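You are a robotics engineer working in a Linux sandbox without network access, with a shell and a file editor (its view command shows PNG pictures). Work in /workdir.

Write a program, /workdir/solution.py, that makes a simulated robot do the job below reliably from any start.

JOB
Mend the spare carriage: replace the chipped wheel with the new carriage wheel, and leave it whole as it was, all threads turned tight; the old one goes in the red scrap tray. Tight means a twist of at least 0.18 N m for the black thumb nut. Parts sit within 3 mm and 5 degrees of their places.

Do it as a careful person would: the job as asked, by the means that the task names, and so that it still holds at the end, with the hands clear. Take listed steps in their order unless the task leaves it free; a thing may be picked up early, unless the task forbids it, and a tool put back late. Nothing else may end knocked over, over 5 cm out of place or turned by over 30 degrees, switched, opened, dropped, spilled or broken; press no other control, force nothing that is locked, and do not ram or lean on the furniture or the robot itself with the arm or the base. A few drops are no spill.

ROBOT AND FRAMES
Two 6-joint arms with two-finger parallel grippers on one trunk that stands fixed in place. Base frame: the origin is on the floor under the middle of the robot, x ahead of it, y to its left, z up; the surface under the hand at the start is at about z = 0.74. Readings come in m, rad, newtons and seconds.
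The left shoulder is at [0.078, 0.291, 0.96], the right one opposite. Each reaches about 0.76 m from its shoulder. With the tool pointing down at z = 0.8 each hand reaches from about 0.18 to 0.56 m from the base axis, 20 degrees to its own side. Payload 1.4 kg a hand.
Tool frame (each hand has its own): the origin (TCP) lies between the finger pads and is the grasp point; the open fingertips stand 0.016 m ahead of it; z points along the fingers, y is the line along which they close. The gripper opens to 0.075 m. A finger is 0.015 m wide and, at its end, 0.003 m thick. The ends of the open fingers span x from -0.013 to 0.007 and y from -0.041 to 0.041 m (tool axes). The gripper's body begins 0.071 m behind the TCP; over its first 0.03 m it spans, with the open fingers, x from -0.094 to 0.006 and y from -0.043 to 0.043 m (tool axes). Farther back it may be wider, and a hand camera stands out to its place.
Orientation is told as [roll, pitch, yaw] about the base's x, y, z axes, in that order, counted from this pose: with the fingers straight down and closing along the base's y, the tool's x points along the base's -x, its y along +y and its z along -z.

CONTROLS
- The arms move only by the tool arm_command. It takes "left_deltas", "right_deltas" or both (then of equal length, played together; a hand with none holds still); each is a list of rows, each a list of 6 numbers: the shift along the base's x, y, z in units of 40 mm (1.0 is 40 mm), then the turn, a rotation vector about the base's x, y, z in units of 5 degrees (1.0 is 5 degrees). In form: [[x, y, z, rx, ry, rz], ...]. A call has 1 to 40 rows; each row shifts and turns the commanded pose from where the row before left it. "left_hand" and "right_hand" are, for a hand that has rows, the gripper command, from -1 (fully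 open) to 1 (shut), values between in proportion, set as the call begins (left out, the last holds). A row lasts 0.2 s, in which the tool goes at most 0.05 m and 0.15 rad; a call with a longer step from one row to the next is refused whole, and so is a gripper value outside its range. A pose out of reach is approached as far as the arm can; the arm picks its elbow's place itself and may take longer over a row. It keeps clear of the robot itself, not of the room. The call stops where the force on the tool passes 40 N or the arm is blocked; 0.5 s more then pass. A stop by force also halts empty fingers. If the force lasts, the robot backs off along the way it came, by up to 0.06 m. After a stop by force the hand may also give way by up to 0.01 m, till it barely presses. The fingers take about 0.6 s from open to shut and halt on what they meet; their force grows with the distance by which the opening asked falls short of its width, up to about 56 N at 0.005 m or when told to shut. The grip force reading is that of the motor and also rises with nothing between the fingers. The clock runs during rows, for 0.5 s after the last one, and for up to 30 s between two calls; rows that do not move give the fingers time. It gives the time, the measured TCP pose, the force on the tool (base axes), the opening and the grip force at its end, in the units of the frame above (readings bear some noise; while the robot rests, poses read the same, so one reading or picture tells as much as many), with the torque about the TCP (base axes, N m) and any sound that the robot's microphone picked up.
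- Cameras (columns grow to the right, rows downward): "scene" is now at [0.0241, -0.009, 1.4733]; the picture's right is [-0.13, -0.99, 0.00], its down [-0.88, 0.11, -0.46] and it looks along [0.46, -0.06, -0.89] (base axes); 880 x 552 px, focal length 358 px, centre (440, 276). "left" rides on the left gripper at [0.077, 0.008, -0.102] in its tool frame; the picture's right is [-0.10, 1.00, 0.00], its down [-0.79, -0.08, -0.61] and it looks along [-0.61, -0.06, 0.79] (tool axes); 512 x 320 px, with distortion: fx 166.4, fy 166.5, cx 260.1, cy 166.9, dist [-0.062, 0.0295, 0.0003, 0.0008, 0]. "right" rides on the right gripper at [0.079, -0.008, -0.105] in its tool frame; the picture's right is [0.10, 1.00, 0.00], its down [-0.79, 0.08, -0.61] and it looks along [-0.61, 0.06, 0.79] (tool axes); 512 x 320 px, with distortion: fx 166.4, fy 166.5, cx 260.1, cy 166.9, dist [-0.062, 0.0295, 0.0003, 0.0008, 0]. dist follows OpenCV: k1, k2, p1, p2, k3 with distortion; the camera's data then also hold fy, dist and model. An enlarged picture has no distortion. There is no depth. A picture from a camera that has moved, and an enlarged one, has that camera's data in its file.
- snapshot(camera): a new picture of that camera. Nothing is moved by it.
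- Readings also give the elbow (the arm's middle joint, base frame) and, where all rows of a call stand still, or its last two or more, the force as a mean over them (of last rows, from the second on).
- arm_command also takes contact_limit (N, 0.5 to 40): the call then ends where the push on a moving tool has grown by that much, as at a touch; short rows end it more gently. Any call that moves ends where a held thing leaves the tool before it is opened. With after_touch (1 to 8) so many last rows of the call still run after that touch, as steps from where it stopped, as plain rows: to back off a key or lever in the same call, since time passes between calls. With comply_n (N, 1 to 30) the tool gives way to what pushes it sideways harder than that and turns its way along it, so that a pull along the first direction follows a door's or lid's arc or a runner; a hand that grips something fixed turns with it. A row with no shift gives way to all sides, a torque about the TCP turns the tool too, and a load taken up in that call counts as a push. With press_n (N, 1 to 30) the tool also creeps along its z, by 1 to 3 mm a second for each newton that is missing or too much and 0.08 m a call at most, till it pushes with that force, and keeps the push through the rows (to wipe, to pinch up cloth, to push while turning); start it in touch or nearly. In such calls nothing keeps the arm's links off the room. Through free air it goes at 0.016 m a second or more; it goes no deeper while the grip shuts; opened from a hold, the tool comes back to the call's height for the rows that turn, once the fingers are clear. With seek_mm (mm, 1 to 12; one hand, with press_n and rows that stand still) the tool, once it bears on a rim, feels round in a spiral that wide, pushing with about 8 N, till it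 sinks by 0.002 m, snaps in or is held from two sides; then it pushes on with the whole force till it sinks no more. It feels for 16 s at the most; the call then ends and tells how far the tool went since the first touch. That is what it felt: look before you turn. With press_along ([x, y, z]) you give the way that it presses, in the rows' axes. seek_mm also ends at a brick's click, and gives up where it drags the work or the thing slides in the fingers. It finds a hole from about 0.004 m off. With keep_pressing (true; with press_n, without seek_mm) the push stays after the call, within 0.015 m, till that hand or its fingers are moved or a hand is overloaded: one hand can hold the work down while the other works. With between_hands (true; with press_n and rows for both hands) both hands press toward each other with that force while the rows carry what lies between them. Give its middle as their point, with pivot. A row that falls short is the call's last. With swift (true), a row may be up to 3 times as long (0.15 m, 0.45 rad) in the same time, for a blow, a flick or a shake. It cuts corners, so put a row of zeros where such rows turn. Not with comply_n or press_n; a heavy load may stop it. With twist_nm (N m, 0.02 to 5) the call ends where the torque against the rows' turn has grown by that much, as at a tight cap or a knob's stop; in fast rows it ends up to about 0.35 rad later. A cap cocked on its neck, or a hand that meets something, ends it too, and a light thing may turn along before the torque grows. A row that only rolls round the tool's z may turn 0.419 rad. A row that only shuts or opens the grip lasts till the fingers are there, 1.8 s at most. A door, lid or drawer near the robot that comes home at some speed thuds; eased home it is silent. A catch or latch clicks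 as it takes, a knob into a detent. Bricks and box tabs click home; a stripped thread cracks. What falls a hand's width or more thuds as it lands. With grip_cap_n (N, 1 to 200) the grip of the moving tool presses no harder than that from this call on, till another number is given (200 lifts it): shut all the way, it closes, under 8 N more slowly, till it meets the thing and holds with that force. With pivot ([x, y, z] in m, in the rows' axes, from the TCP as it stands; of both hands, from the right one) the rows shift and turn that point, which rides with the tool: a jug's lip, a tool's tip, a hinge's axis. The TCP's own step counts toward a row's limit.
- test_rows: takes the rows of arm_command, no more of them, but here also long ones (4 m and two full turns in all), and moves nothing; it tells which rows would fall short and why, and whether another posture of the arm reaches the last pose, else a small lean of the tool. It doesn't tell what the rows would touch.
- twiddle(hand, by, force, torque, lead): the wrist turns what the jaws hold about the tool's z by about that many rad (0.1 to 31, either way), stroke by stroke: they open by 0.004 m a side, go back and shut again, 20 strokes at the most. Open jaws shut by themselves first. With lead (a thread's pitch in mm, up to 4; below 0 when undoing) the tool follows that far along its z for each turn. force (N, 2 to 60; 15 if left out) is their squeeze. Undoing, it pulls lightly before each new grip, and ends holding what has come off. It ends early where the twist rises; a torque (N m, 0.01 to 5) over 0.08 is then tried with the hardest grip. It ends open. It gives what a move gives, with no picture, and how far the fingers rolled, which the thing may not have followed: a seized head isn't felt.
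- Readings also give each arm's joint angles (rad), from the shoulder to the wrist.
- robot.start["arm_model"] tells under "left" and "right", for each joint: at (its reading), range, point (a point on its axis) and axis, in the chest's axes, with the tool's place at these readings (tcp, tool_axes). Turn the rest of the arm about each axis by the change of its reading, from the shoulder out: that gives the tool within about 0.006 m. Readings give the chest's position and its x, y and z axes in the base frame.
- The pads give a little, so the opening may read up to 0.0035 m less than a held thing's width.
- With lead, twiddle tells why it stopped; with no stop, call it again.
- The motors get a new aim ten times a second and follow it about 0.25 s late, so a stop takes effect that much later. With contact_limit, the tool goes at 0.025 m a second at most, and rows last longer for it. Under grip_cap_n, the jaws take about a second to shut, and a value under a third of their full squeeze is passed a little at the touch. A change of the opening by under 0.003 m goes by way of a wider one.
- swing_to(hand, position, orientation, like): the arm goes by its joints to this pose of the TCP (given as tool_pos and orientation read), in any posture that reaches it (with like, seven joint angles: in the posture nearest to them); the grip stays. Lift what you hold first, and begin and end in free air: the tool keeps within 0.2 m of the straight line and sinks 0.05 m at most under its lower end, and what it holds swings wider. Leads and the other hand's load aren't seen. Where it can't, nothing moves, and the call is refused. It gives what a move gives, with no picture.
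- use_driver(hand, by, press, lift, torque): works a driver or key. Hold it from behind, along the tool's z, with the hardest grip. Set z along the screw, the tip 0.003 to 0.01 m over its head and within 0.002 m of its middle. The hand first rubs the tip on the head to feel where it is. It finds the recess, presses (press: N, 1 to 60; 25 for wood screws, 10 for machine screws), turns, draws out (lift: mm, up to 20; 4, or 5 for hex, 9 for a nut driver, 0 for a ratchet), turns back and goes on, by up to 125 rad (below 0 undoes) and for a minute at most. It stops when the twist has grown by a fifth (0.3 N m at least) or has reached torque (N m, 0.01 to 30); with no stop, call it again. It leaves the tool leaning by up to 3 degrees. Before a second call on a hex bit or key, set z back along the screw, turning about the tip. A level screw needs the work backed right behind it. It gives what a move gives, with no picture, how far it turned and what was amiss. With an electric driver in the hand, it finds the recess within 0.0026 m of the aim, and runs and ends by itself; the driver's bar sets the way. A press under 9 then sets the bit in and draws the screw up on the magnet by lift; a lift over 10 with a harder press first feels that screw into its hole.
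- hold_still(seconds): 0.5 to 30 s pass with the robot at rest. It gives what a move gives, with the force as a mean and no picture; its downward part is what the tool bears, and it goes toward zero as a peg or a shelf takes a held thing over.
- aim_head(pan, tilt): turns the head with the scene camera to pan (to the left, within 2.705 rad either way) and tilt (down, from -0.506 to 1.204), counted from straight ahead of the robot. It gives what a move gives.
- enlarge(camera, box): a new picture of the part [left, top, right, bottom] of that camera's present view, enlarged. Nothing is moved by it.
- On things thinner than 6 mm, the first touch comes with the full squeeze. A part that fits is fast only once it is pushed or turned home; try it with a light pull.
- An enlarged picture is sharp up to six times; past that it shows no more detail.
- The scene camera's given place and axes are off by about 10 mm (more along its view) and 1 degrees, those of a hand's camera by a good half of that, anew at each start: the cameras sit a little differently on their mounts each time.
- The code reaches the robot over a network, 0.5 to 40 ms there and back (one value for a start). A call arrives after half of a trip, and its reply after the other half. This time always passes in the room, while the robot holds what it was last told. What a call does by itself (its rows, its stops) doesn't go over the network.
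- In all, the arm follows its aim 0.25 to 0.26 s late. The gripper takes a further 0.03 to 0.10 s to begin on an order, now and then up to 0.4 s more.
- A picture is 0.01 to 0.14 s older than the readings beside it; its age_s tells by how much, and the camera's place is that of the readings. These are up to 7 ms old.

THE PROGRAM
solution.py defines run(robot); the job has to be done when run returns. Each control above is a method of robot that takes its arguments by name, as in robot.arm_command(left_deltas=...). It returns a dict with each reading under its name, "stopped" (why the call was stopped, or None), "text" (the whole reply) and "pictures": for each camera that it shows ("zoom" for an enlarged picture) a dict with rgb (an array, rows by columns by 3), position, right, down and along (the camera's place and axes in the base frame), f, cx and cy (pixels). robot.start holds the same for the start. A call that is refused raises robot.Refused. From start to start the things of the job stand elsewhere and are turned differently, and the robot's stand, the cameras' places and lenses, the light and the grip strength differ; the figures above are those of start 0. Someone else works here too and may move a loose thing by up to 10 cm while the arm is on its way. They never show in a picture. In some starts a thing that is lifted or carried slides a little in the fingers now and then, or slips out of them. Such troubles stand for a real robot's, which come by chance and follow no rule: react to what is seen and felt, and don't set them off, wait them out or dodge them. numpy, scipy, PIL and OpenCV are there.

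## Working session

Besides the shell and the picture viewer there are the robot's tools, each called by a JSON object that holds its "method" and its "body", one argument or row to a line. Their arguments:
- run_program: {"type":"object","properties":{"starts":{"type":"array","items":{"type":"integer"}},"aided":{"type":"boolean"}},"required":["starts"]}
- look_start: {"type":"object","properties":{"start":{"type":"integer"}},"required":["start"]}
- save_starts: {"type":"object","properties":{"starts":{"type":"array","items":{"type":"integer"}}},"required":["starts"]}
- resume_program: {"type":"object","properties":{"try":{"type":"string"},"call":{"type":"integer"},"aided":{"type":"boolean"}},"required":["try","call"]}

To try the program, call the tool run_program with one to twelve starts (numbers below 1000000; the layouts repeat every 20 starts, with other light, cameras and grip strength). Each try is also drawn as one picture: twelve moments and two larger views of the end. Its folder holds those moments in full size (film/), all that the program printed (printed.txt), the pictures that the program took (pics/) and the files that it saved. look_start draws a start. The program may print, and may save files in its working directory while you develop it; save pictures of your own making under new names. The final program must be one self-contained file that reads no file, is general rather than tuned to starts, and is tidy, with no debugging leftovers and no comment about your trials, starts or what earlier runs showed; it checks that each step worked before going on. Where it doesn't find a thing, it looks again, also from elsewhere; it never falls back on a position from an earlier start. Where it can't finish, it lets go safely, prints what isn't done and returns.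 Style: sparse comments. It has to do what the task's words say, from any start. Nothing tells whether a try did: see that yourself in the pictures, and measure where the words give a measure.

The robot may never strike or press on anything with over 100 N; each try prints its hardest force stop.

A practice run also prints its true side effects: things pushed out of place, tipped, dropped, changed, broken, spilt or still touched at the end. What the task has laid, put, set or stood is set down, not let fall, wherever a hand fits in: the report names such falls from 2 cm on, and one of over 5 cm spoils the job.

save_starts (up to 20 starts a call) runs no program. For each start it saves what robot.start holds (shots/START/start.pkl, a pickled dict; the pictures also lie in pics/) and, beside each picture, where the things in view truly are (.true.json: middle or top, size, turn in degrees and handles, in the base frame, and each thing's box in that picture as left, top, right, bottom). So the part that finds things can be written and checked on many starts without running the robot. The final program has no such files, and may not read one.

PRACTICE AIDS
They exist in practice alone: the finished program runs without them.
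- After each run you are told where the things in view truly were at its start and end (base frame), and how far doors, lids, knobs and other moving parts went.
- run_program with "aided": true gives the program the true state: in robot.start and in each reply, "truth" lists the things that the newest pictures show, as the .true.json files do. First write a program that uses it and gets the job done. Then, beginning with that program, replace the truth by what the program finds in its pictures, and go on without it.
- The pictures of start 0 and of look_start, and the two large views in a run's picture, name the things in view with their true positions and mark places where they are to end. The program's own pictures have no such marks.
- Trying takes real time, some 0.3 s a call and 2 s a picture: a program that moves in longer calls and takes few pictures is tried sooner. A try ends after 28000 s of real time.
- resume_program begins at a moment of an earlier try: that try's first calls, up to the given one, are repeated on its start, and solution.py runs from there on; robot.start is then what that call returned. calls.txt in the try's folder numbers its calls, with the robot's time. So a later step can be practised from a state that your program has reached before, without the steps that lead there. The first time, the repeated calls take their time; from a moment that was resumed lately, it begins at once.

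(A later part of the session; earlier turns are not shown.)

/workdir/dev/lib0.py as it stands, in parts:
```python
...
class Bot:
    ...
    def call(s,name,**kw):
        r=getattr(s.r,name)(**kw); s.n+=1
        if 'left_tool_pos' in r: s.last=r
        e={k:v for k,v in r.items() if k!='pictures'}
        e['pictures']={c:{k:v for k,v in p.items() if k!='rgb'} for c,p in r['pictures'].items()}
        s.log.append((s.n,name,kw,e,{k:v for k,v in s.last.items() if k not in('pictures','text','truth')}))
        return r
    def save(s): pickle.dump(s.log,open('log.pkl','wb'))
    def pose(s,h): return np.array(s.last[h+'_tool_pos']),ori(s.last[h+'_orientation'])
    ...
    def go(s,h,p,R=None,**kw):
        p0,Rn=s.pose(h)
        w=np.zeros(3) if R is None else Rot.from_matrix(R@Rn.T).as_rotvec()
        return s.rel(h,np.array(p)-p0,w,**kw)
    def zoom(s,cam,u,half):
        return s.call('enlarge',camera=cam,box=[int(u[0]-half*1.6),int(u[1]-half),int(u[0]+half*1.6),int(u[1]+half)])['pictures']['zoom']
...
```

{"method": "run_program", "body": {
  "starts": [0],
  "aided": true
}}

```text
start 0: the program ran to its end; ended at 112 s after 53 calls; force stops 0; side effects: none; picture: runs/005_start0/film.png
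truly, at the start (base frame, m): carriage wheel middle [0.267, 0.101, 0.747], turned 104.0 degrees; carriage wheel middle [0.426, -0.01, 0.779], turned -45.0 degrees; carriage wheel middle [0.477, 0.041, 0.779], turned -45.0 degrees; carriage wheel middle [0.395, 0.123, 0.779], turned -45.0 degrees; carriage cover plate middle [0.41, 0.057, 0.802], turned -45.0 degrees; black thumb nut middle [0.375, 0.092, 0.81], turned -45.0 degrees; black thumb nut middle [0.445, 0.021, 0.81], turned -45.0 degrees; chipped wheel middle [0.344, 0.072, 0.779], turned -45.0 degrees; red scrap tray top [0.578, -0.086, 0.744], turned -35.0 degrees; letter y cutout middle [0.207, 0.394, 0.748], turned -51.0 degrees; red scrap tray middle [0.578, -0.086, 0.755], turned -35.0 degrees; letter o cutout middle [0.262, 0.448, 0.748], turned -50.0 degrees; letter a cutout middle [0.157, 0.444, 0.748], turned -35.0 degrees; letter m cutout middle [0.316, 0.503, 0.748], turned -41.0 degrees; leaflet middle [0.629, 0.36, 0.873], turned -33.0 degrees; letter c cutout middle [0.211, 0.499, 0.748], turned -57.0 degrees
truly, at the end (base frame, m): carriage wheel middle [0.267, 0.101, 0.747], turned 104.0 degrees; carriage wheel middle [0.426, -0.01, 0.779], turned -45.0 degrees; carriage wheel middle [0.477, 0.041, 0.779], turned -45.0 degrees; carriage wheel middle [0.395, 0.123, 0.779], turned -45.0 degrees; carriage cover plate middle [0.41, 0.057, 0.802], turned -45.0 degrees; black thumb nut middle [0.375, 0.092, 0.81], turned -45.0 degrees; black thumb nut middle [0.445, 0.021, 0.81], turned -45.0 degrees; chipped wheel middle [0.344, 0.072, 0.779], turned -45.0 degrees; red scrap tray top [0.578, -0.086, 0.744], turned -35.0 degrees; red scrap tray middle [0.578, -0.086, 0.755], turned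 -35.0 degrees; leaflet middle [0.629, 0.36, 0.873], turned -33.0 degrees; letter y cutout middle [0.207, 0.394, 0.748], turned -51.0 degrees; letter o cutout middle [0.262, 0.448, 0.748], turned -50.0 degrees
1.8 err mm [-0.9  0.5 -3.5] deg [0.36 0.61 0.08] F [0.8, -0.7, 0.3] [0.602, 0.864, 0.0, 0.941, 1.351, 1.571, -0.182]
36 zero 63.5 err mm [-0.9  0.6 -3.5] deg [0.36 0.61 0.08] F [1.4, -1.6, 0.0] [0.602, 0.864, 0.0, 0.941, 1.351, 1.571, -0.182]
37 zero 65.2 err mm [-1.   0.6 -3.5] deg [0.36 0.61 0.08] F [1.6, -0.4, 0.7] [0.602, 0.864, 0.0, 0.941, 1.351, 1.571, -0.182]
38 slow[0.01, 0, 0] 67.8 err mm [-1.8 -2.4  3.9] deg [-0.4  -0.57  0.08] F [-2.1, 0.3, -0.5] [0.597, 0.885, 0.0, 0.867, 1.375, 1.571, -0.187]
39 zero 71.5 err mm [-1.6 -2.3  3.9] deg [-0.4  -0.57  0.2 ] F [-1.9, 1.8, -1.1] [0.595, 0.885, 0.0, 0.867, 1.375, 1.571, -0.187]
40 slow[0, 0.01, 0] 74.0 err mm [-2.7 -1.7 -5.8] deg [0.61 0.93 0.2 ] F [1.3, -1.0, 0.3] [0.579, 0.89, 0.0, 0.904, 1.367, 1.571, -0.204]
41 zero 77.7 err mm [-2.6 -1.4 -5.7] deg [0.61 0.93 0.2 ] F [1.9, -1.1, 0.5] [0.578, 0.888, 0.0, 0.906, 1.367, 1.571, -0.204]
42 slow[0, 0, -0.02] 80.2 err mm [-3.1 -0.6 -6.5] deg [0.65 0.89 0.08] F [1.2, -0.5, -0.7] [0.578, 0.888, 0.0, 0.99, 1.285, 1.571, -0.206]
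43 zero 84.0 err mm [-3.1 -0.6 -6.5] deg [0.65 0.89 0.2 ] F [0.8, -1.3, 0.5] [0.578, 0.887, 0.0, 0.99, 1.285, 1.571, -0.206]
44 slow[0, 0, 0.02] 86.5 err mm [-2.1 -1.1 -6.2] deg [0.32 0.65 0.08] F [-2.7, 0.8, 0.3] [0.578, 0.88, 0.0, 0.922, 1.353, 1.571, -0.206]
45 zero 90.2 err mm [-1.4 -0.9 -5.5] deg [0.28 0.45 0.2 ] F [0.3, 0.8, -0.6] [0.576, 0.878, 0.0, 0.922, 1.351, 1.571, -0.206]
46 slow[-0.003, 0, 0] 92.7 err mm [-1.   0.2 -6.5] deg [0.57 0.89 0.08] F [1.7, -0.8, -0.4] [0.578, 0.873, 0.0, 0.935, 1.351, 1.571, -0.206]
47 zero 96.5 err mm [-1.1  0.3 -6.4] deg [0.57 0.89 0.08] F [1.8, -1.5, 0.5] [0.578, 0.873, 0.0, 0.935, 1.351, 1.571, -0.206]
48 slow[0, -0.003, 0] 99.0 err mm [-1.3  1.6 -5.4] deg [0.45 0.69 0.02] F [-1.5, 1.7, -0.6] [0.581, 0.871, 0.0, 0.934, 1.349, 1.571, -0.206]
49 zero 102.7 err mm [-1.   1.5 -5.1] deg [0.32 0.65 0.02] F [-0.1, 0.9, -0.3] [0.581, 0.871, 0.0, 0.934, 1.349, 1.571, -0.206]
50 slow[0, 0, -0.003] 105.2 err mm [ 0.2  0.6 -1.6] deg [ 0.2   0.36 -0.03] F [1.6, -0.9, 0.1] [0.581, 0.873, 0.0, 0.929, 1.347, 1.571, -0.204]
51 zero 109.0 err mm [ 0.1  0.6 -1.6] deg [ 0.2   0.36 -0.03] F [0.1, -1.5, 0.9] [0.581, 0.873, 0.0, 0.929, 1.347, 1.571, -0.204]
52 grip 110.7 err mm [-0.3  0.7 -2.4] deg [ 0.28  0.45 -0.09] F [1.0, -1.4, 0.4] [0.581, 0.873, 0.0, 0.932, 1.346, 1.571, -0.206]
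53 grip 112.2 err mm [-0.5  0.6 -2.5] deg [ 0.28  0.45 -0.09] F [1.1, 0.0, 0.0] [0.583, 0.873, 0.0, 0.934, 1.346, 1.571, -0.204]
```

```bash
cd /workdir; D=$(ls -d runs/* | tail -1); head -32 $D/printed.txt
```

```text
2 go 4.1 err mm [0.2 0.6 1.6] deg [-0.28 -0.29  0.77] F [-2.4, 2.9, -0.3] [0.621, 0.834, 0.0, 0.956, 1.344, 1.569, -0.152]
3 hold 6.6 err mm [1.1 0.  2.3] deg [-0.4  -0.41  0.82] F [-2.0, 1.5, -0.7] [0.621, 0.834, 0.0, 0.953, 1.344, 1.569, -0.152]
4 hold 9.1 err mm [ 1.1 -0.1  2.3] deg [-0.4  -0.41  0.71] F [-2.6, 1.6, 0.4] [0.621, 0.834, 0.0, 0.953, 1.344, 1.569, -0.152]
5 hold 11.6 err mm [ 1.1 -0.3  2.3] deg [-0.4  -0.41  0.71] F [-0.9, 0.8, -0.5] [0.621, 0.836, 0.0, 0.953, 1.344, 1.569, -0.152]
6 zero 13.3 err mm [ 1.1 -0.3  2.3] deg [-0.4  -0.41  0.71] F [-1.3, 1.2, 0.4] [0.621, 0.836, 0.0, 0.951, 1.344, 1.569, -0.152]
7 zero 15.1 err mm [ 1.1 -0.4  2.3] deg [-0.4  -0.41  0.71] F [-2.0, 0.2, -0.6] [0.621, 0.836, 0.0, 0.951, 1.344, 1.569, -0.152]
8 zero 16.8 err mm [ 1.2 -0.5  2.3] deg [-0.4  -0.41  0.71] F [-1.7, 0.7, -1.0] [0.621, 0.836, 0.0, 0.951, 1.344, 1.569, -0.152]
9 zero 18.5 err mm [ 0.9 -0.6  2.4] deg [-0.4  -0.41  0.71] F [-0.7, 0.0, -0.8] [0.621, 0.836, 0.0, 0.951, 1.344, 1.569, -0.152]
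10 [0.01, 0, 0] 19.2 err mm [-1.  -2.6  2.5] deg [-0.36 -0.37  0.42] F [-3.3, 2.6, -0.8] [0.616, 0.887, 0.0, 0.859, 1.388, 1.571, -0.162]
11 hold 21.7 err mm [-0.8 -2.8  2.6] deg [-0.36 -0.37  0.42] F [-2.1, 1.2, -0.3] [0.616, 0.887, 0.0, 0.859, 1.388, 1.571, -0.162]
12 zero 23.4 err mm [-0.7 -2.8  2.7] deg [-0.36 -0.37  0.42] F [-2.2, 1.6, -0.3] [0.616, 0.887, 0.0, 0.859, 1.388, 1.571, -0.162]
13 zero 25.2 err mm [-0.6 -2.8  2.7] deg [-0.4  -0.41  0.42] F [-1.8, 0.6, 0.2] [0.616, 0.887, 0.0, 0.859, 1.388, 1.571, -0.162]
14 [0, 0.01, 0] 25.9 err mm [-4.1 -1.2 -9.7] deg [0.97 1.54 0.2 ] F [2.2, -1.5, -0.5] [0.6, 0.887, 0.0, 0.916, 1.372, 1.571, -0.182]
15 hold 28.4 err mm [-4.3 -0.9 -9.7] deg [1.05 1.62 0.2 ] F [1.7, -1.2, 0.4] [0.6, 0.887, 0.0, 0.916, 1.374, 1.571, -0.182]
16 zero 30.1 err mm [-4.2 -0.8 -9.6] deg [1.05 1.62 0.32] F [1.7, -1.6, -0.5] [0.6, 0.887, 0.0, 0.916, 1.374, 1.571, -0.182]
17 zero 31.9 err mm [-4.2 -0.8 -9.5] deg [1.05 1.62 0.32] F [1.6, -0.6, 0.1] [0.6, 0.885, 0.0, 0.916, 1.372, 1.571, -0.182]
18 [0, 0, -0.02] 32.6 err mm [-3.7 -1.5 -7.1] deg [0.77 1.26 0.2 ] F [3.1, -2.4, 0.2] [0.6, 0.883, 0.0, 0.991, 1.293, 1.571, -0.182]
19 hold 35.1 err mm [-3.7 -1.2 -7.1] deg [0.77 1.26 0.31] F [2.0, -1.7, 0.0] [0.599, 0.883, 0.0, 0.991, 1.293, 1.571, -0.182]
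20 zero 36.8 err mm [-3.6 -1.1 -7. ] deg [0.77 1.26 0.31] F [2.4, -1.1, 0.4] [0.599, 0.881, 0.0, 0.991, 1.293, 1.571, -0.182]
21 zero 38.5 err mm [-3.6 -1.  -6.9] deg [0.77 1.26 0.31] F [2.2, -1.0, -0.6] [0.599, 0.881, 0.0, 0.991, 1.293, 1.571, -0.182]
22 [0, 0, 0.02] 39.2 err mm [-3.2 -0.9 -8.8] deg [0.73 0.97 0.31] F [-0.6, 0.8, -1.0] [0.599, 0.874, 0.0, 0.932, 1.356, 1.571, -0.182]
23 hold 41.8 err mm [-2.9 -1.1 -8.4] deg [0.65 0.89 0.31] F [0.4, -0.7, -1.7] [0.599, 0.874, 0.0, 0.93, 1.356, 1.571, -0.182]
24 zero 43.5 err mm [-2.8 -1.1 -8.3] deg [0.57 0.81 0.31] F [0.1, -0.2, -0.6] [0.599, 0.874, 0.0, 0.93, 1.356, 1.571, -0.182]
25 zero 45.2 err mm [-2.7 -1.2 -8.2] deg [0.57 0.81 0.31] F [-0.5, -0.1, -0.4] [0.599, 0.874, 0.0, 0.93, 1.356, 1.571, -0.182]
26 [-0.003, 0, 0] 45.9 err mm [-1.8 -0.9 -6.7] deg [0.65 0.89 0.2 ] F [2.8, -1.5, -0.3] [0.6, 0.866, 0.0, 0.941, 1.354, 1.571, -0.182]
27 hold 48.4 err mm [-2.  -0.5 -6.9] deg [0.65 0.89 0.2 ] F [1.1, -0.5, 0.8] [0.6, 0.866, 0.0, 0.941, 1.356, 1.571, -0.182]
28 zero 50.2 err mm [-2.  -0.5 -6.8] deg [0.65 0.89 0.2 ] F [1.6, -1.2, 0.7] [0.6, 0.866, 0.0, 0.941, 1.356, 1.571, -0.182]
29 zero 51.9 err mm [-2.  -0.4 -6.8] deg [0.65 0.89 0.2 ] F [1.9, -1.9, 0.7] [0.6, 0.866, 0.0, 0.941, 1.356, 1.571, -0.182]
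30 [0, -0.003, 0] 52.6 err mm [-1.4  1.9 -5.3] deg [0.53 0.77 0.2 ] F [1.5, -1.1, -1.3] [0.6, 0.862, 0.0, 0.939, 1.356, 1.569, -0.182]
31 hold 55.1 err mm [-1.6  1.2 -5.4] deg [0.53 0.77 0.08] F [0.1, 0.1, 0.1] [0.602, 0.864, 0.0, 0.937, 1.356, 1.571, -0.182]
32 zero 56.8 err mm [-1.6  1.2 -5.3] deg [0.53 0.77 0.08] F [0.7, -1.2, -0.4] [0.602, 0.864, 0.0, 0.937, 1.356, 1.571, -0.182]
33 zero 58.6 err mm [-1.5  1.2 -5.2] deg [0.45 0.69 0.08] F [0.1, -0.9, 0.0] [0.602, 0.864, 0.0, 0.937, 1.356, 1.571, -0.182]
```

```bash
cd /workdir; cat > dev/kin.py <<'E'
import numpy as np, pickle
from scipy.spatial.transform import Rotation as Rot
np.set_printoptions(precision=4,suppress=True,linewidth=200)
R0=np.diag([-1.,1,-1])
def ori(rpy): return Rot.from_euler('xyz',rpy).as_matrix()@R0
IDX=[0,1,3,4,5,6]
class Kin:
    def __init__(s,start,h):
        m=start['arm_model'][h]
        s.at=np.array(m['at'])[IDX]; s.pt=np.array(m['point'])[IDX]+start['chest position']; s.ax=np.array(m['axis'])[IDX]
        s.ax/=np.linalg.norm(s.ax,axis=1)[:,None]
        s.tcp=np.array(m['tcp'])+start['chest position']; s.R=Rot.from_matrix(np.array(m['tool_axes']).T).as_matrix()
        s.rng=np.array(m['range'])[IDX]
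    def fk(s,q):
        R=np.eye(3);t=np.zeros(3);A=[];P=[]
        for i in range(6):
            A.append(R@s.ax[i]);P.append(R@s.pt[i]+t)
            Ri=Rot.from_rotvec(s.ax[i]*(q[i]-s.at[i])).as_matrix()
            t=t+R@(s.pt[i]-Ri@s.pt[i]);R=R@Ri
        p=R@s.tcp+t;A=np.array(A)
        J=np.vstack([np.cross(A,p-np.array(P)).T,A.T])
        return p,R@s.R,J
    def ik(s,p,R,q):
        q=np.array(q,float)
        for _ in range(30):
            pp,RR,J=s.fk(q)
            e=np.r_[p-pp,Rot.from_matrix(R@RR.T).as_rotvec()]
            if np.abs(e).max()<1e-7:break
            d=np.linalg.solve(J.T@J+1e-6*np.eye(6),J.T@e); q+=d*min(1,0.3/np.abs(d).max())
        return q
E
cat > dev/a1.py <<'E'
import sys; sys.path.insert(0,'dev')
from kin import *
D=sys.argv[1]; st=int(D.split('start')[1]); h='left'
S=pickle.load(open(f'shots/{st}/start.pkl','rb'));K=Kin(S,h)
L=pickle.load(open(D+'/log.pkl','rb'))
p=np.array(S[h+'_tool_pos']);R=ori(S[h+'_orientation'])
qp=None
for n,name,kw,e,last in L:
    if name not in('arm_command','hold_still'): continue
    d=np.zeros(6)
    for r in kw.get(h+'_deltas',[]):
        d+=r
        p=p+np.array(r[:3])*.04;R=Rot.from_rotvec(np.radians(np.array(r[3:])*5)).as_matrix()@R
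    q=np.array(last[h+'_joint angles'])[IDX]
    qm=K.ik(np.array(last[h+'_tool_pos']),ori(last[h+'_orientation']),q)
    qc=K.ik(p,R,q)
    J=K.fk(q)[2]; tau=J.T@np.r_[last[h+'_contact_force'],last[h+'_wrist_torque']]
    if qp is not None: print(n,(d[:3]*40).round(1),'dcmd',((qc-qcp)*1000).round(0),'dq',((q-qp)*1000).round(0),'err',((q-qc)*1000).round(0),'tau',tau.round(2),'fk',((K.fk(q)[0]-last[h+'_tool_pos'])*1000).round(1))
    qp=q;qcp=qc
E
python3 dev/a1.py runs/005_start0; python3 dev/a1.py runs/004_start0
```

```text
2 [ 120.5 -110.8  -85.1] dcmd [ 177.  730. -737.   13.    9. -608.] dq [ 174.  721. -728.    7.    5. -599.] err [ -4. -10.   9.  -6.  -4.   8.] tau [-0.43  0.37  0.95  0.9   0.17 -0.02] fk [ 0.  -0.1  0.2]
3 [0. 0. 0.] dcmd [-0.  0. -0.  0. -0.  0.] dq [ 0.  0. -3.  0.  0.  0.] err [ -4. -10.   6.  -6.  -4.   8.] tau [-0.07  0.43  0.73  0.57  0.02  0.04] fk [-0.3  0.1  0.1]
4 [0. 0. 0.] dcmd [0. 0. 0. 0. 0. 0.] dq [0. 0. 0. 0. 0. 0.] err [ -4. -10.   6.  -6.  -4.   8.] tau [ 0.05  0.03  0.64  0.76 -0.03  0.05] fk [-0.3  0.2  0.1]
5 [0. 0. 0.] dcmd [-0.  0. -0.  0.  0. -0.] dq [0. 2. 0. 0. 0. 0.] err [-4. -8.  6. -6. -4.  8.] tau [-0.06  0.23  0.35  0.23  0.01  0.  ] fk [-0.4  0.5 -0.7]
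6 [0. 0. 0.] dcmd [-0.  0. -0.  0. -0. -0.] dq [ 0.  0. -2.  0.  0.  0.] err [-4. -8.  4. -6. -4.  8.] tau [-0.1  -0.08  0.31  0.42  0.04  0.  ] fk [-0.   0.2 -0.3]
7 [0. 0. 0.] dcmd [0. 0. 0. 0. 0. 0.] dq [0. 0. 0. 0. 0. 0.] err [-4. -8.  4. -6. -4.  8.] tau [ 0.42  0.32  0.51  0.37 -0.15  0.05] fk [-0.   0.3 -0.3]
8 [0. 0. 0.] dcmd [0. 0. 0. 0. 0. 0.] dq [0. 0. 0. 0. 0. 0.] err [-4. -8.  4. -6. -4.  8.] tau [ 0.19  0.47  0.59  0.34 -0.11  0.01] fk [-0.1  0.4 -0.3]
9 [0. 0. 0.] dcmd [0. 0. 0. 0. 0. 0.] dq [0. 0. 0. 0. 0. 0.] err [-4. -8.  4. -6. -4.  8.] tau [ 0.16  0.34  0.29  0.09 -0.08  0.03] fk [ 0.2  0.5 -0.4]
10 [10.  0.  0.] dcmd [-12.  50. -90.  40.  -0. -12.] dq [ -5.  51. -92.  44.   2. -10.] err [ 3. -7.  2. -3. -2. 11.] tau [-0.12  0.55  1.08  0.95  0.05  0.02] fk [-0.   0.5 -0.3]
11 [0. 0. 0.] dcmd [0. 0. 0. 0. 0. 0.] dq [0. 0. 0. 0. 0. 0.] err [ 3. -7.  2. -3. -2. 11.] tau [ 0.05  0.27  0.61  0.58 -0.01  0.06] fk [-0.2  0.7 -0.4]
12 [0. 0. 0.] dcmd [0. 0. 0. 0. 0. 0.] dq [0. 0. 0. 0. 0. 0.] err [ 3. -7.  2. -3. -2. 11.] tau [-0.03  0.29  0.68  0.65 -0.    0.02] fk [-0.3  0.7 -0.5]
13 [0. 0. 0.] dcmd [0. 0. 0. 0. 0. 0.] dq [0. 0. 0. 0. 0. 0.] err [ 3. -7.  2. -3. -2. 11.] tau [ 0.23 -0.02  0.32  0.4  -0.1   0.04] fk [-0.4  0.7 -0.5]
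14 [ 0. 10.  0.] dcmd [-17. -36.  64. -29.  -0. -17.] dq [-16.   0.  57. -16.   0. -20.] err [ 5. 29. -5. 10. -2.  8.] tau [ 0.01  0.03 -0.52 -0.65  0.05 -0.01] fk [-0.1  0.7 -0.5]
15 [0. 0. 0.] dcmd [ 0.  0. -0.  0.  0.  0.] dq [0. 0. 0. 2. 0. 0.] err [ 5. 29. -5. 12. -2.  8.] tau [-0.01 -0.3  -0.56 -0.47 -0.01  0.02] fk [-0.3  0.7 -0.4]
16 [0. 0. 0.] dcmd [0. 0. 0. 0. 0. 0.] dq [0. 0. 0. 0. 0. 0.] err [ 5. 29. -5. 12. -2.  8.] tau [ 0.17  0.06 -0.43 -0.56 -0.04 -0.  ] fk [-0.4  0.6 -0.5]
17 [0. 0. 0.] dcmd [ 0.  0. -0.  0. -0.  0.] dq [ 0. -2.  0. -2.  0.  0.] err [ 5. 27. -5. 10. -2.  8.] tau [-0.15 -0.16 -0.42 -0.4   0.04 -0.04] fk [0.1 0.3 0.1]
18 [  0.   0. -20.] dcmd [  0.   1.  78. -79.  -0.   0.] dq [  0.  -2.  75. -79.   0.   0.] err [ 5. 24. -8. 10. -2.  8.] tau [ 0.14 -0.4  -1.01 -0.9  -0.03 -0.03] fk [ 0.1  0.6 -0.6]
19 [0. 0. 0.] dcmd [-0.  0. -0.  0. -0.  0.] dq [-1.  0.  0.  0.  0.  0.] err [ 4. 24. -8. 10. -2.  8.] tau [ 0.16 -0.17 -0.6  -0.56 -0.06 -0.03] fk [ 0.4  0.7 -0.6]
20 [0. 0. 0.] dcmd [ 0.  0. -0.  0. -0.  0.] dq [ 0. -2.  0.  0.  0.  0.] err [ 4. 22. -8. 10. -2.  8.] tau [-0.17 -0.39 -0.75 -0.61  0.07 -0.04] fk [0.4 0.5 0.1]
21 [0. 0. 0.] dcmd [0. 0. 0. 0. 0. 0.] dq [0. 0. 0. 0. 0. 0.] err [ 4. 22. -8. 10. -2.  8.] tau [-0.18  0.09 -0.43 -0.55  0.07 -0.02] fk [0.4 0.4 0. ]
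22 [ 0.  0. 20.] dcmd [ -0.  -1. -78.  79.  -0.  -0.] dq [  0.  -7. -59.  63.   0.   0.] err [ 4. 16. 11. -6. -2.  8.] tau [-0.18  0.47  0.43  0.18  0.03  0.02] fk [ 0.   0.3 -0.2]
23 [0. 0. 0.] dcmd [ 0.  0. -0.  0. -0.  0.] dq [ 0.  0. -2.  0.  0.  0.] err [ 4. 16.  9. -6. -2.  8.] tau [ 0.12  0.63  0.17 -0.26 -0.07  0.05] fk [ 0.1  0.2 -0.2]
24 [0. 0. 0.] dcmd [0. 0. 0. 0. 0. 0.] dq [0. 0. 0. 0. 0. 0.] err [ 4. 16.  9. -6. -2.  8.] tau [ 0.03  0.22  0.06 -0.09 -0.04  0.02] fk [ 0.   0.2 -0.3]
25 [0. 0. 0.] dcmd [0. 0. 0. 0. 0. 0.] dq [0. 0. 0. 0. 0. 0.] err [ 4. 16.  9. -6. -2.  8.] tau [ 0.15  0.18  0.16  0.06 -0.09  0.02] fk [-0.1  0.3 -0.4]
26 [-3.  0.  0.] dcmd [  4. -15.  26. -12.   0.   4.] dq [ 1. -8. 11. -2.  0.  0.] err [ 1. 22. -6.  4. -2.  4.] tau [-0.13 -0.07 -0.68 -0.75  0.04 -0.03] fk [ 0.4  0.6 -1. ]
27 [0. 0. 0.] dcmd [-0.  0. -0.  0.  0. -0.] dq [0. 0. 0. 2. 0. 0.] err [ 1. 22. -6.  6. -2.  4.] tau [-0.04 -0.4  -0.45 -0.25  0.04 -0.06] fk [ 0.3  0.4 -0.7]
28 [0. 0. 0.] dcmd [0. 0. 0. 0. 0. 0.] dq [0. 0. 0. 0. 0. 0.] err [ 1. 22. -6.  6. -2.  4.] tau [ 0.06 -0.37 -0.57 -0.4  -0.01 -0.02] fk [ 0.3  0.4 -0.8]
29 [0. 0. 0.] dcmd [0. 0. 0. 0. 0. 0.] dq [0. 0. 0. 0. 0. 0.] err [ 1. 22. -6.  6. -2.  4.] tau [ 0.24 -0.46 -0.77 -0.6  -0.06 -0.01] fk [ 0.3  0.3 -0.8]
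30 [ 0. -3.  0.] dcmd [  5.  10. -18.   8.   0.   5.] dq [ 0. -4. -2.  0. -2.  0.] err [-4.  8. 10. -2. -4. -1.] tau [ 0.03  0.44 -0.14 -0.48  0.01 -0.  ] fk [ 0.1  0.3 -0.2]
31 [0. 0. 0.] dcmd [ 0. -0.  0. -0.  0.  0.] dq [ 2.  2. -2.  0.  2.  0.] err [-2. 10.  8. -2. -2. -1.] tau [-0.05 -0.05 -0.03 -0.01  0.07 -0.02] fk [ 0.3  0.4 -0.5]
32 [0. 0. 0.] dcmd [0. 0. 0. 0. 0. 0.] dq [0. 0. 0. 0. 0. 0.] err [-2. 10.  8. -2. -2. -1.] tau [ 0.28  0.12 -0.17 -0.28 -0.09 -0.  ] fk [ 0.3  0.4 -0.6]
33 [0. 0. 0.] dcmd [0. 0. 0. 0. 0. 0.] dq [0. 0. 0. 0. 0. 0.] err [-2. 10.  8. -2. -2. -1.] tau [ 0.31 -0.04 -0.15 -0.15 -0.12  0.01] fk [ 0.2  0.4 -0.7]
34 [ 0.  0. -3.] dcmd [  0.  -0.  13. -12.   0.   0.] dq [ 0.  0.  2. -7.  0.  0.] err [-2. 11. -3.  3. -2. -1.] tau [ 0.12 -0.64 -0.65 -0.3   0.01 -0.04] fk [ 0.5  0.4 -0.1]
35 [0. 0. 0.] dcmd [-0.  0. -0.  0. -0. -0.] dq [0. 0. 2. 2. 0. 0.] err [-2. 11. -1.  5. -2. -1.] tau [ 0.04 -0.2  -0.32 -0.25 -0.01  0.02] fk [-0.2  1.  -0.5]
36 [0. 0. 0.] dcmd [0. 0. 0. 0. 0. 0.] dq [0. 0. 0. 0. 0. 0.] err [-2. 11. -1.  5. -2. -1.] tau [ 0.27 -0.13 -0.48 -0.49 -0.13 -0.02] fk [-0.2  0.9 -0.5]
37 [0. 0. 0.] dcmd [0. 0. 0. 0. 0. 0.] dq [0. 0. 0. 0. 0. 0.] err [-2. 11. -1.  5. -2. -1.] tau [-0.23 -0.41 -0.53 -0.36  0.07 -0.04] fk [-0.1  0.9 -0.5]
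38 [10.  0.  0.] dcmd [-12.  51. -93.  41.  -0. -12.] dq [ -5.  21. -74.  24.   0.  -5.] err [  5. -20.  18. -12.  -2.   6.] tau [ 0.4   0.3   0.51  0.41 -0.18  0.05] fk [ 0.4  0.1 -0. ]
39 [0. 0. 0.] dcmd [-0.  0. -0.  0.  0. -0.] dq [-2.  0.  0.  0.  0.  0.] err [  3. -20.  18. -12.  -2.   6.] tau [-0.18  0.58  0.79  0.55  0.03 -0.03] fk [ 0.6  0.8 -0. ]
40 [ 0. 10.  0.] dcmd [-18. -35.  63. -28.  -0. -18.] dq [-16.   5.  37.  -8.   0. -17.] err [ 4. 20. -8.  8. -2.  6.] tau [ 0.13 -0.22 -0.43 -0.37 -0.04 -0.07] fk [ 0.2  0.4 -0.5]
41 [0. 0. 0.] dcmd [ 0.  0. -0.  0. -0.  0.] dq [-1. -2.  2.  0.  0.  0.] err [ 3. 18. -6.  8. -2.  6.] tau [-0.04 -0.31 -0.58 -0.46  0.03 -0.01] fk [ 0.1  0.6 -0.1]
42 [  0.   0. -20.] dcmd [  0.   1.  77. -78.  -0.   0.] dq [  0.   0.  84. -82.   0.  -2.] err [ 3. 17.  0.  4. -2.  4.] tau [-0.13  0.17 -0.19 -0.34  0.03  0.02] fk [-0.2  0.4 -0.4]
43 [0. 0. 0.] dcmd [ 0.  0. -0.  0. -0.  0.] dq [ 0. -1.  0.  0.  0.  0.] err [ 3. 16.  0.  4. -2.  4.] tau [ 0.26 -0.31 -0.44 -0.29 -0.1   0.05] fk [-0.2  0.4 -0. ]
44 [ 0.  0. 20.] dcmd [  0.  -1. -77.  78.  -0.   0.] dq [  0.  -7. -68.  68.   0.   0.] err [ 3. 10. 10. -6. -2.  4.] tau [ 0.28  0.02  0.53  0.62 -0.13  0.1 ] fk [-0.3  0.3 -0.3]
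45 [0. 0. 0.] dcmd [ 0.  0. -0.  0. -0.  0.] dq [-2. -2.  0. -2.  0.  0.] err [ 1.  8. 10. -8. -2.  4.] tau [-0.35  0.22  0.13 -0.02  0.13 -0.04] fk [-0.   0.5 -0.3]
46 [-3.  0.  0.] dcmd [  3. -15.  27. -12.   0.   3.] dq [ 2. -5. 13.  0.  0.  0.] err [-0. 18. -4.  4. -2.  1.] tau [-0.1   0.05 -0.35 -0.45  0.04 -0.02] fk [-0.2  0.2  0.1]
47 [0. 0. 0.] dcmd [0. 0. 0. 0. 0. 0.] dq [0. 0. 0. 0. 0. 0.] err [-0. 18. -4.  4. -2.  1.] tau [ 0.13 -0.34 -0.63 -0.51 -0.06  0.  ] fk [-0.1  0.1 -0. ]
48 [ 0. -3.  0.] dcmd [  5.  10. -18.   8.   0.   5.] dq [ 3. -2. -1. -2.  0.  0.] err [-3.  7. 12. -6. -2. -4.] tau [-0.29  0.39  0.64  0.49  0.1   0.  ] fk [ 0.2  0.2 -0.1]
49 [0. 0. 0.] dcmd [0. 0. 0. 0. 0. 0.] dq [0. 0. 0. 0. 0. 0.] err [-3.  7. 12. -6. -2. -4.] tau [-0.31  0.16  0.19  0.12  0.1  -0.01] fk [-0.1  0.3 -0.4]
50 [ 0.  0. -3.] dcmd [ -0.  -0.  12. -12.   0.  -0.] dq [ 0.  2. -5. -2.  0.  2.] err [-3.  9. -5.  4. -2. -2.] tau [-0.06 -0.17 -0.46 -0.43 -0.01 -0.  ] fk [-0.1  0.3 -0.8]
51 [0. 0. 0.] dcmd [0. 0. 0. 0. 0. 0.] dq [0. 0. 0. 0. 0. 0.] err [-3.  9. -5.  4. -2. -2.] tau [ 0.54 -0.39 -0.36 -0.14 -0.22  0.02] fk [-0.   0.3 -0.8]
52 [0. 0. 0.] dcmd [ 0. -0.  0. -0. -0.  0.] dq [ 0.  0.  3. -1.  0. -2.] err [-3.  9. -2.  3. -2. -4.] tau [ 0.27 -0.27 -0.46 -0.36 -0.11  0.02] fk [ 0.1  0.5 -0.6]
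53 [0. 0. 0.] dcmd [-0.  0. -0.  0. -0.  0.] dq [2. 0. 2. 0. 0. 2.] err [-1.  9. -0.  3. -2. -2.] tau [-0.22 -0.05 -0.2  -0.2   0.09 -0.06] fk [-0.7  0.1 -0.9]
2 [0. 0. 0.] dcmd [0. 0. 0. 0. 0. 0.] dq [0. 0. 0. 0. 0. 0.] err [-1. -1.  0. -1. -0. -1.] tau [-0.09 -0.02  0.08  0.13  0.02  0.  ] fk [ 0. -0.  0.]
3 [0. 0. 0.] dcmd [0. 0. 0. 0. 0. 0.] dq [0. 0. 0. 0. 0. 0.] err [-1. -1.  0. -1. -0. -1.] tau [-0.21  0.2   0.07 -0.1   0.16 -0.02] fk [ 0. -0.  0.]
4 [0. 0. 0.] dcmd [0. 0. 0. 0. 0. 0.] dq [0. 0. 0. 0. 0. 0.] err [-1. -1.  0. -1. -0. -1.] tau [-0.21 -0.19 -0.23 -0.05  0.1   0.01] fk [ 0. -0.  0.]
5 [0.5 0.  0. ] dcmd [-1.  2. -2.  0. -0. -1.] dq [0. 0. 0. 0. 0. 0.] err [-0. -2.  2. -1. -0. -0.] tau [-0.13  0.05 -0.04 -0.07  0.09 -0.01] fk [ 0. -0.  0.]
6 [0.5 0.  0. ] dcmd [-1.  2. -2.  0. -0. -1.] dq [-2.  0.  0.  0.  0.  0.] err [-1. -4.  4. -1. -0.  1.] tau [ 0.1  -0.15 -0.05  0.08 -0.05 -0.02] fk [0.2 0.2 0. ]
7 [0.5 0.  0. ] dcmd [-1.  2. -2.  0. -0. -1.] dq [0. 0. 0. 0. 0. 0.] err [-1. -6.  6. -1. -0.  1.] tau [ 0.12  0.11  0.1  -0.03 -0.08  0.02] fk [0.1 0.2 0. ]
8 [0.5 0.  0. ] dcmd [-1.  2. -2.  0. -0. -1.] dq [0. 0. 0. 0. 0. 0.] err [ 0. -7.  8. -2. -0.  2.] tau [ 0.05  0.02  0.08  0.05 -0.03  0.01] fk [ 0.   0.  -0.1]
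9 [0.5 0.  0. ] dcmd [-1.  2. -2.  0. -0. -1.] dq [0. 0. 0. 0. 0. 0.] err [ 1. -9. 10. -2. -0.  3.] tau [ 0.12  0.28  0.52  0.24 -0.06 -0.  ] fk [ 0.   0.1 -0.1]
10 [0.5 0.  0. ] dcmd [-1.  2. -2.  0. -0. -1.] dq [-2.  2.  0.  0.  0.  0.] err [-1. -9. 12. -2. -0.  3.] tau [ 0.28  0.28  0.54  0.22 -0.11 -0.02] fk [-0.1  0.4 -0.4]
11 [0.5 0.  0. ] dcmd [-1.  2. -2.  0. -0. -1.] dq [ 0.  0.  0. -2.  0.  0.] err [  0. -11.  14.  -4.  -0.   4.] tau [ 0.02  0.26  0.48  0.2  -0.01  0.02] fk [ 0.2  0.3 -0.5]
12 [0.5 0.  0. ] dcmd [-1.  2. -2.  0. -0. -1.] dq [ 0.  0. -2.  0.  0.  0.] err [  1. -12.  14.  -4.  -0.   5.] tau [-0.    0.24  0.42  0.12  0.01  0.03] fk [0.4 0.1 0.1]
13 [-0.5  0.   0. ] dcmd [ 1. -2.  2. -0.  0.  1.] dq [0. 0. 0. 0. 0. 0.] err [  0. -11.  12.  -4.  -0.   4.] tau [ 0.04  0.14  0.25  0.1  -0.05 -0.  ] fk [0.5 0.1 0.1]
14 [-0.5  0.   0. ] dcmd [ 1. -2.  2. -0.  0.  1.] dq [0. 0. 0. 0. 0. 0.] err [-1. -9. 10. -4. -0.  3.] tau [ 0.08  0.02  0.29  0.27 -0.   -0.03] fk [ 0.4  0.2 -0. ]
15 [-0.5  0.   0. ] dcmd [ 1. -2.  2. -0.  0.  1.] dq [0. 0. 0. 0. 0. 0.] err [-1. -7.  8. -4. -0.  3.] tau [-0.15  0.08  0.11 -0.04  0.1  -0.03] fk [ 0.5  0.4 -0.1]
16 [-0.5  0.   0. ] dcmd [ 1. -2.  2. -0.  0.  1.] dq [0. 0. 0. 0. 0. 0.] err [-2. -5.  6. -4. -0.  2.] tau [-0.04 -0.17  0.01  0.16  0.02 -0.01] fk [ 0.5  0.4 -0.1]
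17 [-0.5  0.   0. ] dcmd [ 1. -2.  2. -0.  0.  1.] dq [2. 0. 0. 2. 0. 0.] err [-1. -4.  4. -1. -0.  1.] tau [-0.04 -0.12 -0.26 -0.16 -0.01 -0.02] fk [-0.1  0.3 -0.1]
18 [-0.5  0.   0. ] dcmd [ 1. -2.  2. -0.  0.  1.] dq [0. 0. 0. 0. 0. 0.] err [-1. -2.  2. -1. -0.  1.] tau [-0.42  0.07  0.04 -0.04  0.29 -0.1 ] fk [-0.1  0.3  0.1]
19 [-0.5  0.   0. ] dcmd [ 1. -2.  2. -0.  0.  1.] dq [0. 0. 0. 0. 0. 0.] err [-2. -0.  0. -1. -0. -0.] tau [-0.14 -0.17 -0.08  0.1   0.05 -0.03] fk [-0.1  0.3  0.1]
20 [-0.5  0.   0. ] dcmd [ 1. -2.  2. -0.  0.  1.] dq [2. 0. 0. 0. 0. 0.] err [-1.  1. -2. -1. -0. -1.] tau [-0.25  0.01  0.03  0.03  0.16 -0.01] fk [-0.1  0.4 -0. ]
21 [ 119.9 -110.3  -65.1] dcmd [ 177.  733. -821.   95.    8. -609.] dq [ 171.  718. -795.   84.    3. -599.] err [ -7. -14.  25. -11.  -5.   9.] tau [-0.06  0.05  0.8   0.96 -0.01  0.02] fk [-0.8  0.3 -0.7]
24 [  0.8  -2.7 -50.6] dcmd [   6.   15.  174. -186.    3.   -8.] dq [   5.   19.  146. -173.    2.  -10.] err [ -7. -10.  -3.   2.  -5.   7.] tau [-0.    0.24 -0.11 -0.29  0.03  0.02] fk [-0.2  0.2 -0.4]
27 [ -2.5   1.7 -24.6] dcmd [  1.  12.  78. -81.   1.   0.] dq [  2.  12.  70. -72.   2.  -2.] err [ -6. -10. -11.  11.  -5.   5.] tau [-0.09 -0.65 -0.2   0.2   0.02  0.01] fk [0.4 0.3 0. ]
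30 [0. 0. 0.] dcmd [0. 0. 0. 0. 0. 0.] dq [0. 0. 0. 0. 0. 0.] err [ -6. -10. -11.  11.  -5.   5.] tau [-0.02 -0.04 -0.1  -0.06  0.01 -0.02] fk [0.5 0.3 0. ]
32 [0. 0. 0.] dcmd [-0.  0. -0.  0. -0. -0.] dq [ 0.  0.  2. -1.  0.  0.] err [ -6. -10.  -9.  10.  -5.   5.] tau [-0.29 -0.39 -0.12  0.14  0.1  -0.03] fk [ 0.   0.5 -0.1]
34 [0. 0. 0.] dcmd [ 0.  0. -0.  0. -0.  0.] dq [ 2.  0.  0. -2.  0.  0.] err [ -4. -10.  -9.   8.  -5.   5.] tau [-0.28 -0.18 -0.06  0.06  0.13 -0.03] fk [-0.3 -0.1 -0. ]
36 [0. 0. 0.] dcmd [-0.  0. -0.  0.  0. -0.] dq [ 0.  2.  9. -5.  0.  0.] err [-4. -8. -0.  3. -5.  5.] tau [ 0.04 -0.1  -0.26 -0.22 -0.04 -0.  ] fk [-0.6  0.3 -1.2]
38 [0. 0. 0.] dcmd [ 0.  0. -0.  0. -0.  0.] dq [ 0.  0.  3. -6.  2.  0.] err [-4. -8.  3. -3. -3.  5.] tau [ 0.04 -0.26 -0.07  0.09 -0.04  0.01] fk [-0.1  0.2 -0.8]
```

```bash
cd /workdir; cat > dev/lib1.py <<'E'
class Arm:
    def __init__(s,b,h):
        s.b=b;s.h=h;s.K=Kin(b.r.start,h)
        s.p,s.R=b.pose(h)
    def q(s):
        q=np.array(s.b.last[s.h+'_joint angles'])[IDX]
        return s.K.ik(*s.b.pose(s.h),q)
    def path(s,poses,grip=None,**kw):
        rows=[]
        p,R=s.p,s.R
        for P,Q in poses:
            rows.append(list((P-p)/0.04)+list(np.degrees(Rot.from_matrix(Q@R.T).as_rotvec())/5)); p,R=P,Q
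        kw[s.h+'_deltas']=rows
        if grip is not None: kw[s.h+'_hand']=grip
        r=s.b.call('arm_command',**kw)
        s.p,s.R=p,R
        if r['stopped']: print('STOPPED',r['stopped'])
        return r
    def line(s,p,R=None,n=None,step=0.03):
        p=np.array(p,float); R=s.R if R is None else R
        w=Rot.from_matrix(R@s.R.T).as_rotvec()
        if n is None: n=int(max(1,np.ceil(np.linalg.norm(p-s.p)/step),np.ceil(np.linalg.norm(w)/0.13)))
        return [(s.p+(p-s.p)*k/n,Rot.from_rotvec(w*k/n).as_matrix()@s.R) for k in range(1,n+1)]
    def dither(s,p,R,amp,sched):
        q=s.K.ik(p,R,s.q()); J=s.K.fk(q)[2]; out=[]
        for a in sched:
            v=J@(np.array(amp)*1e-3*a)
            out.append((p+v[:3],Rot.from_rotvec(v[3:]).as_matrix()@R))
        return out+[(p,R)]
    def err(s):
        q=s.q(); return q-s.K.ik(s.p,s.R,q)
E
cat > dev/e3.py <<'E'
def run(robot):
    b=Bot(robot); s=robot.start
    T={t['name']:t for t in s['truth']}
    c=np.array(T['carriage cover plate']['centre'])
    b.go('right',[0.25,-0.35,1.0])
    h='left'; A=Arm(b,h)
    rng=np.random.default_rng(1)
    def alt(a,bb,n): return np.linspace(a,bb,n)*(-1)**np.arange(n)
    amp=[10,36,-30,18,10,15]
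    designs={'none':[], 'a8':alt(1,.25,8),'a6big':alt(1.5,.3,6),'a12':alt(1.2,.25,12),'slow':np.repeat(alt(1,.3,6),2)}
    k=0
    for yaw in (-45,0,-90,30,-45):
        for name,sch in designs.items():
            p=np.array([c[0],c[1],0.875])+rng.uniform(-1,1,3)*[.03,.03,.02]
            R=ori([*(rng.uniform(-1,1,2)*.12),np.radians(yaw)])
            A.path(A.line(p,R)+A.dither(p,R,amp,sch))
            print(b.n,name,'err',(A.err()*1000).round(0),((b.pose(h)[0]-p)*1000).round(1))
            if k%2==0: b.zoom(h,(255,118),90)
            k+=1
    b.save()
E
cat dev/lib0.py dev/kin.py dev/lib1.py dev/e3.py > solution.py
```

```text
(no output)
```

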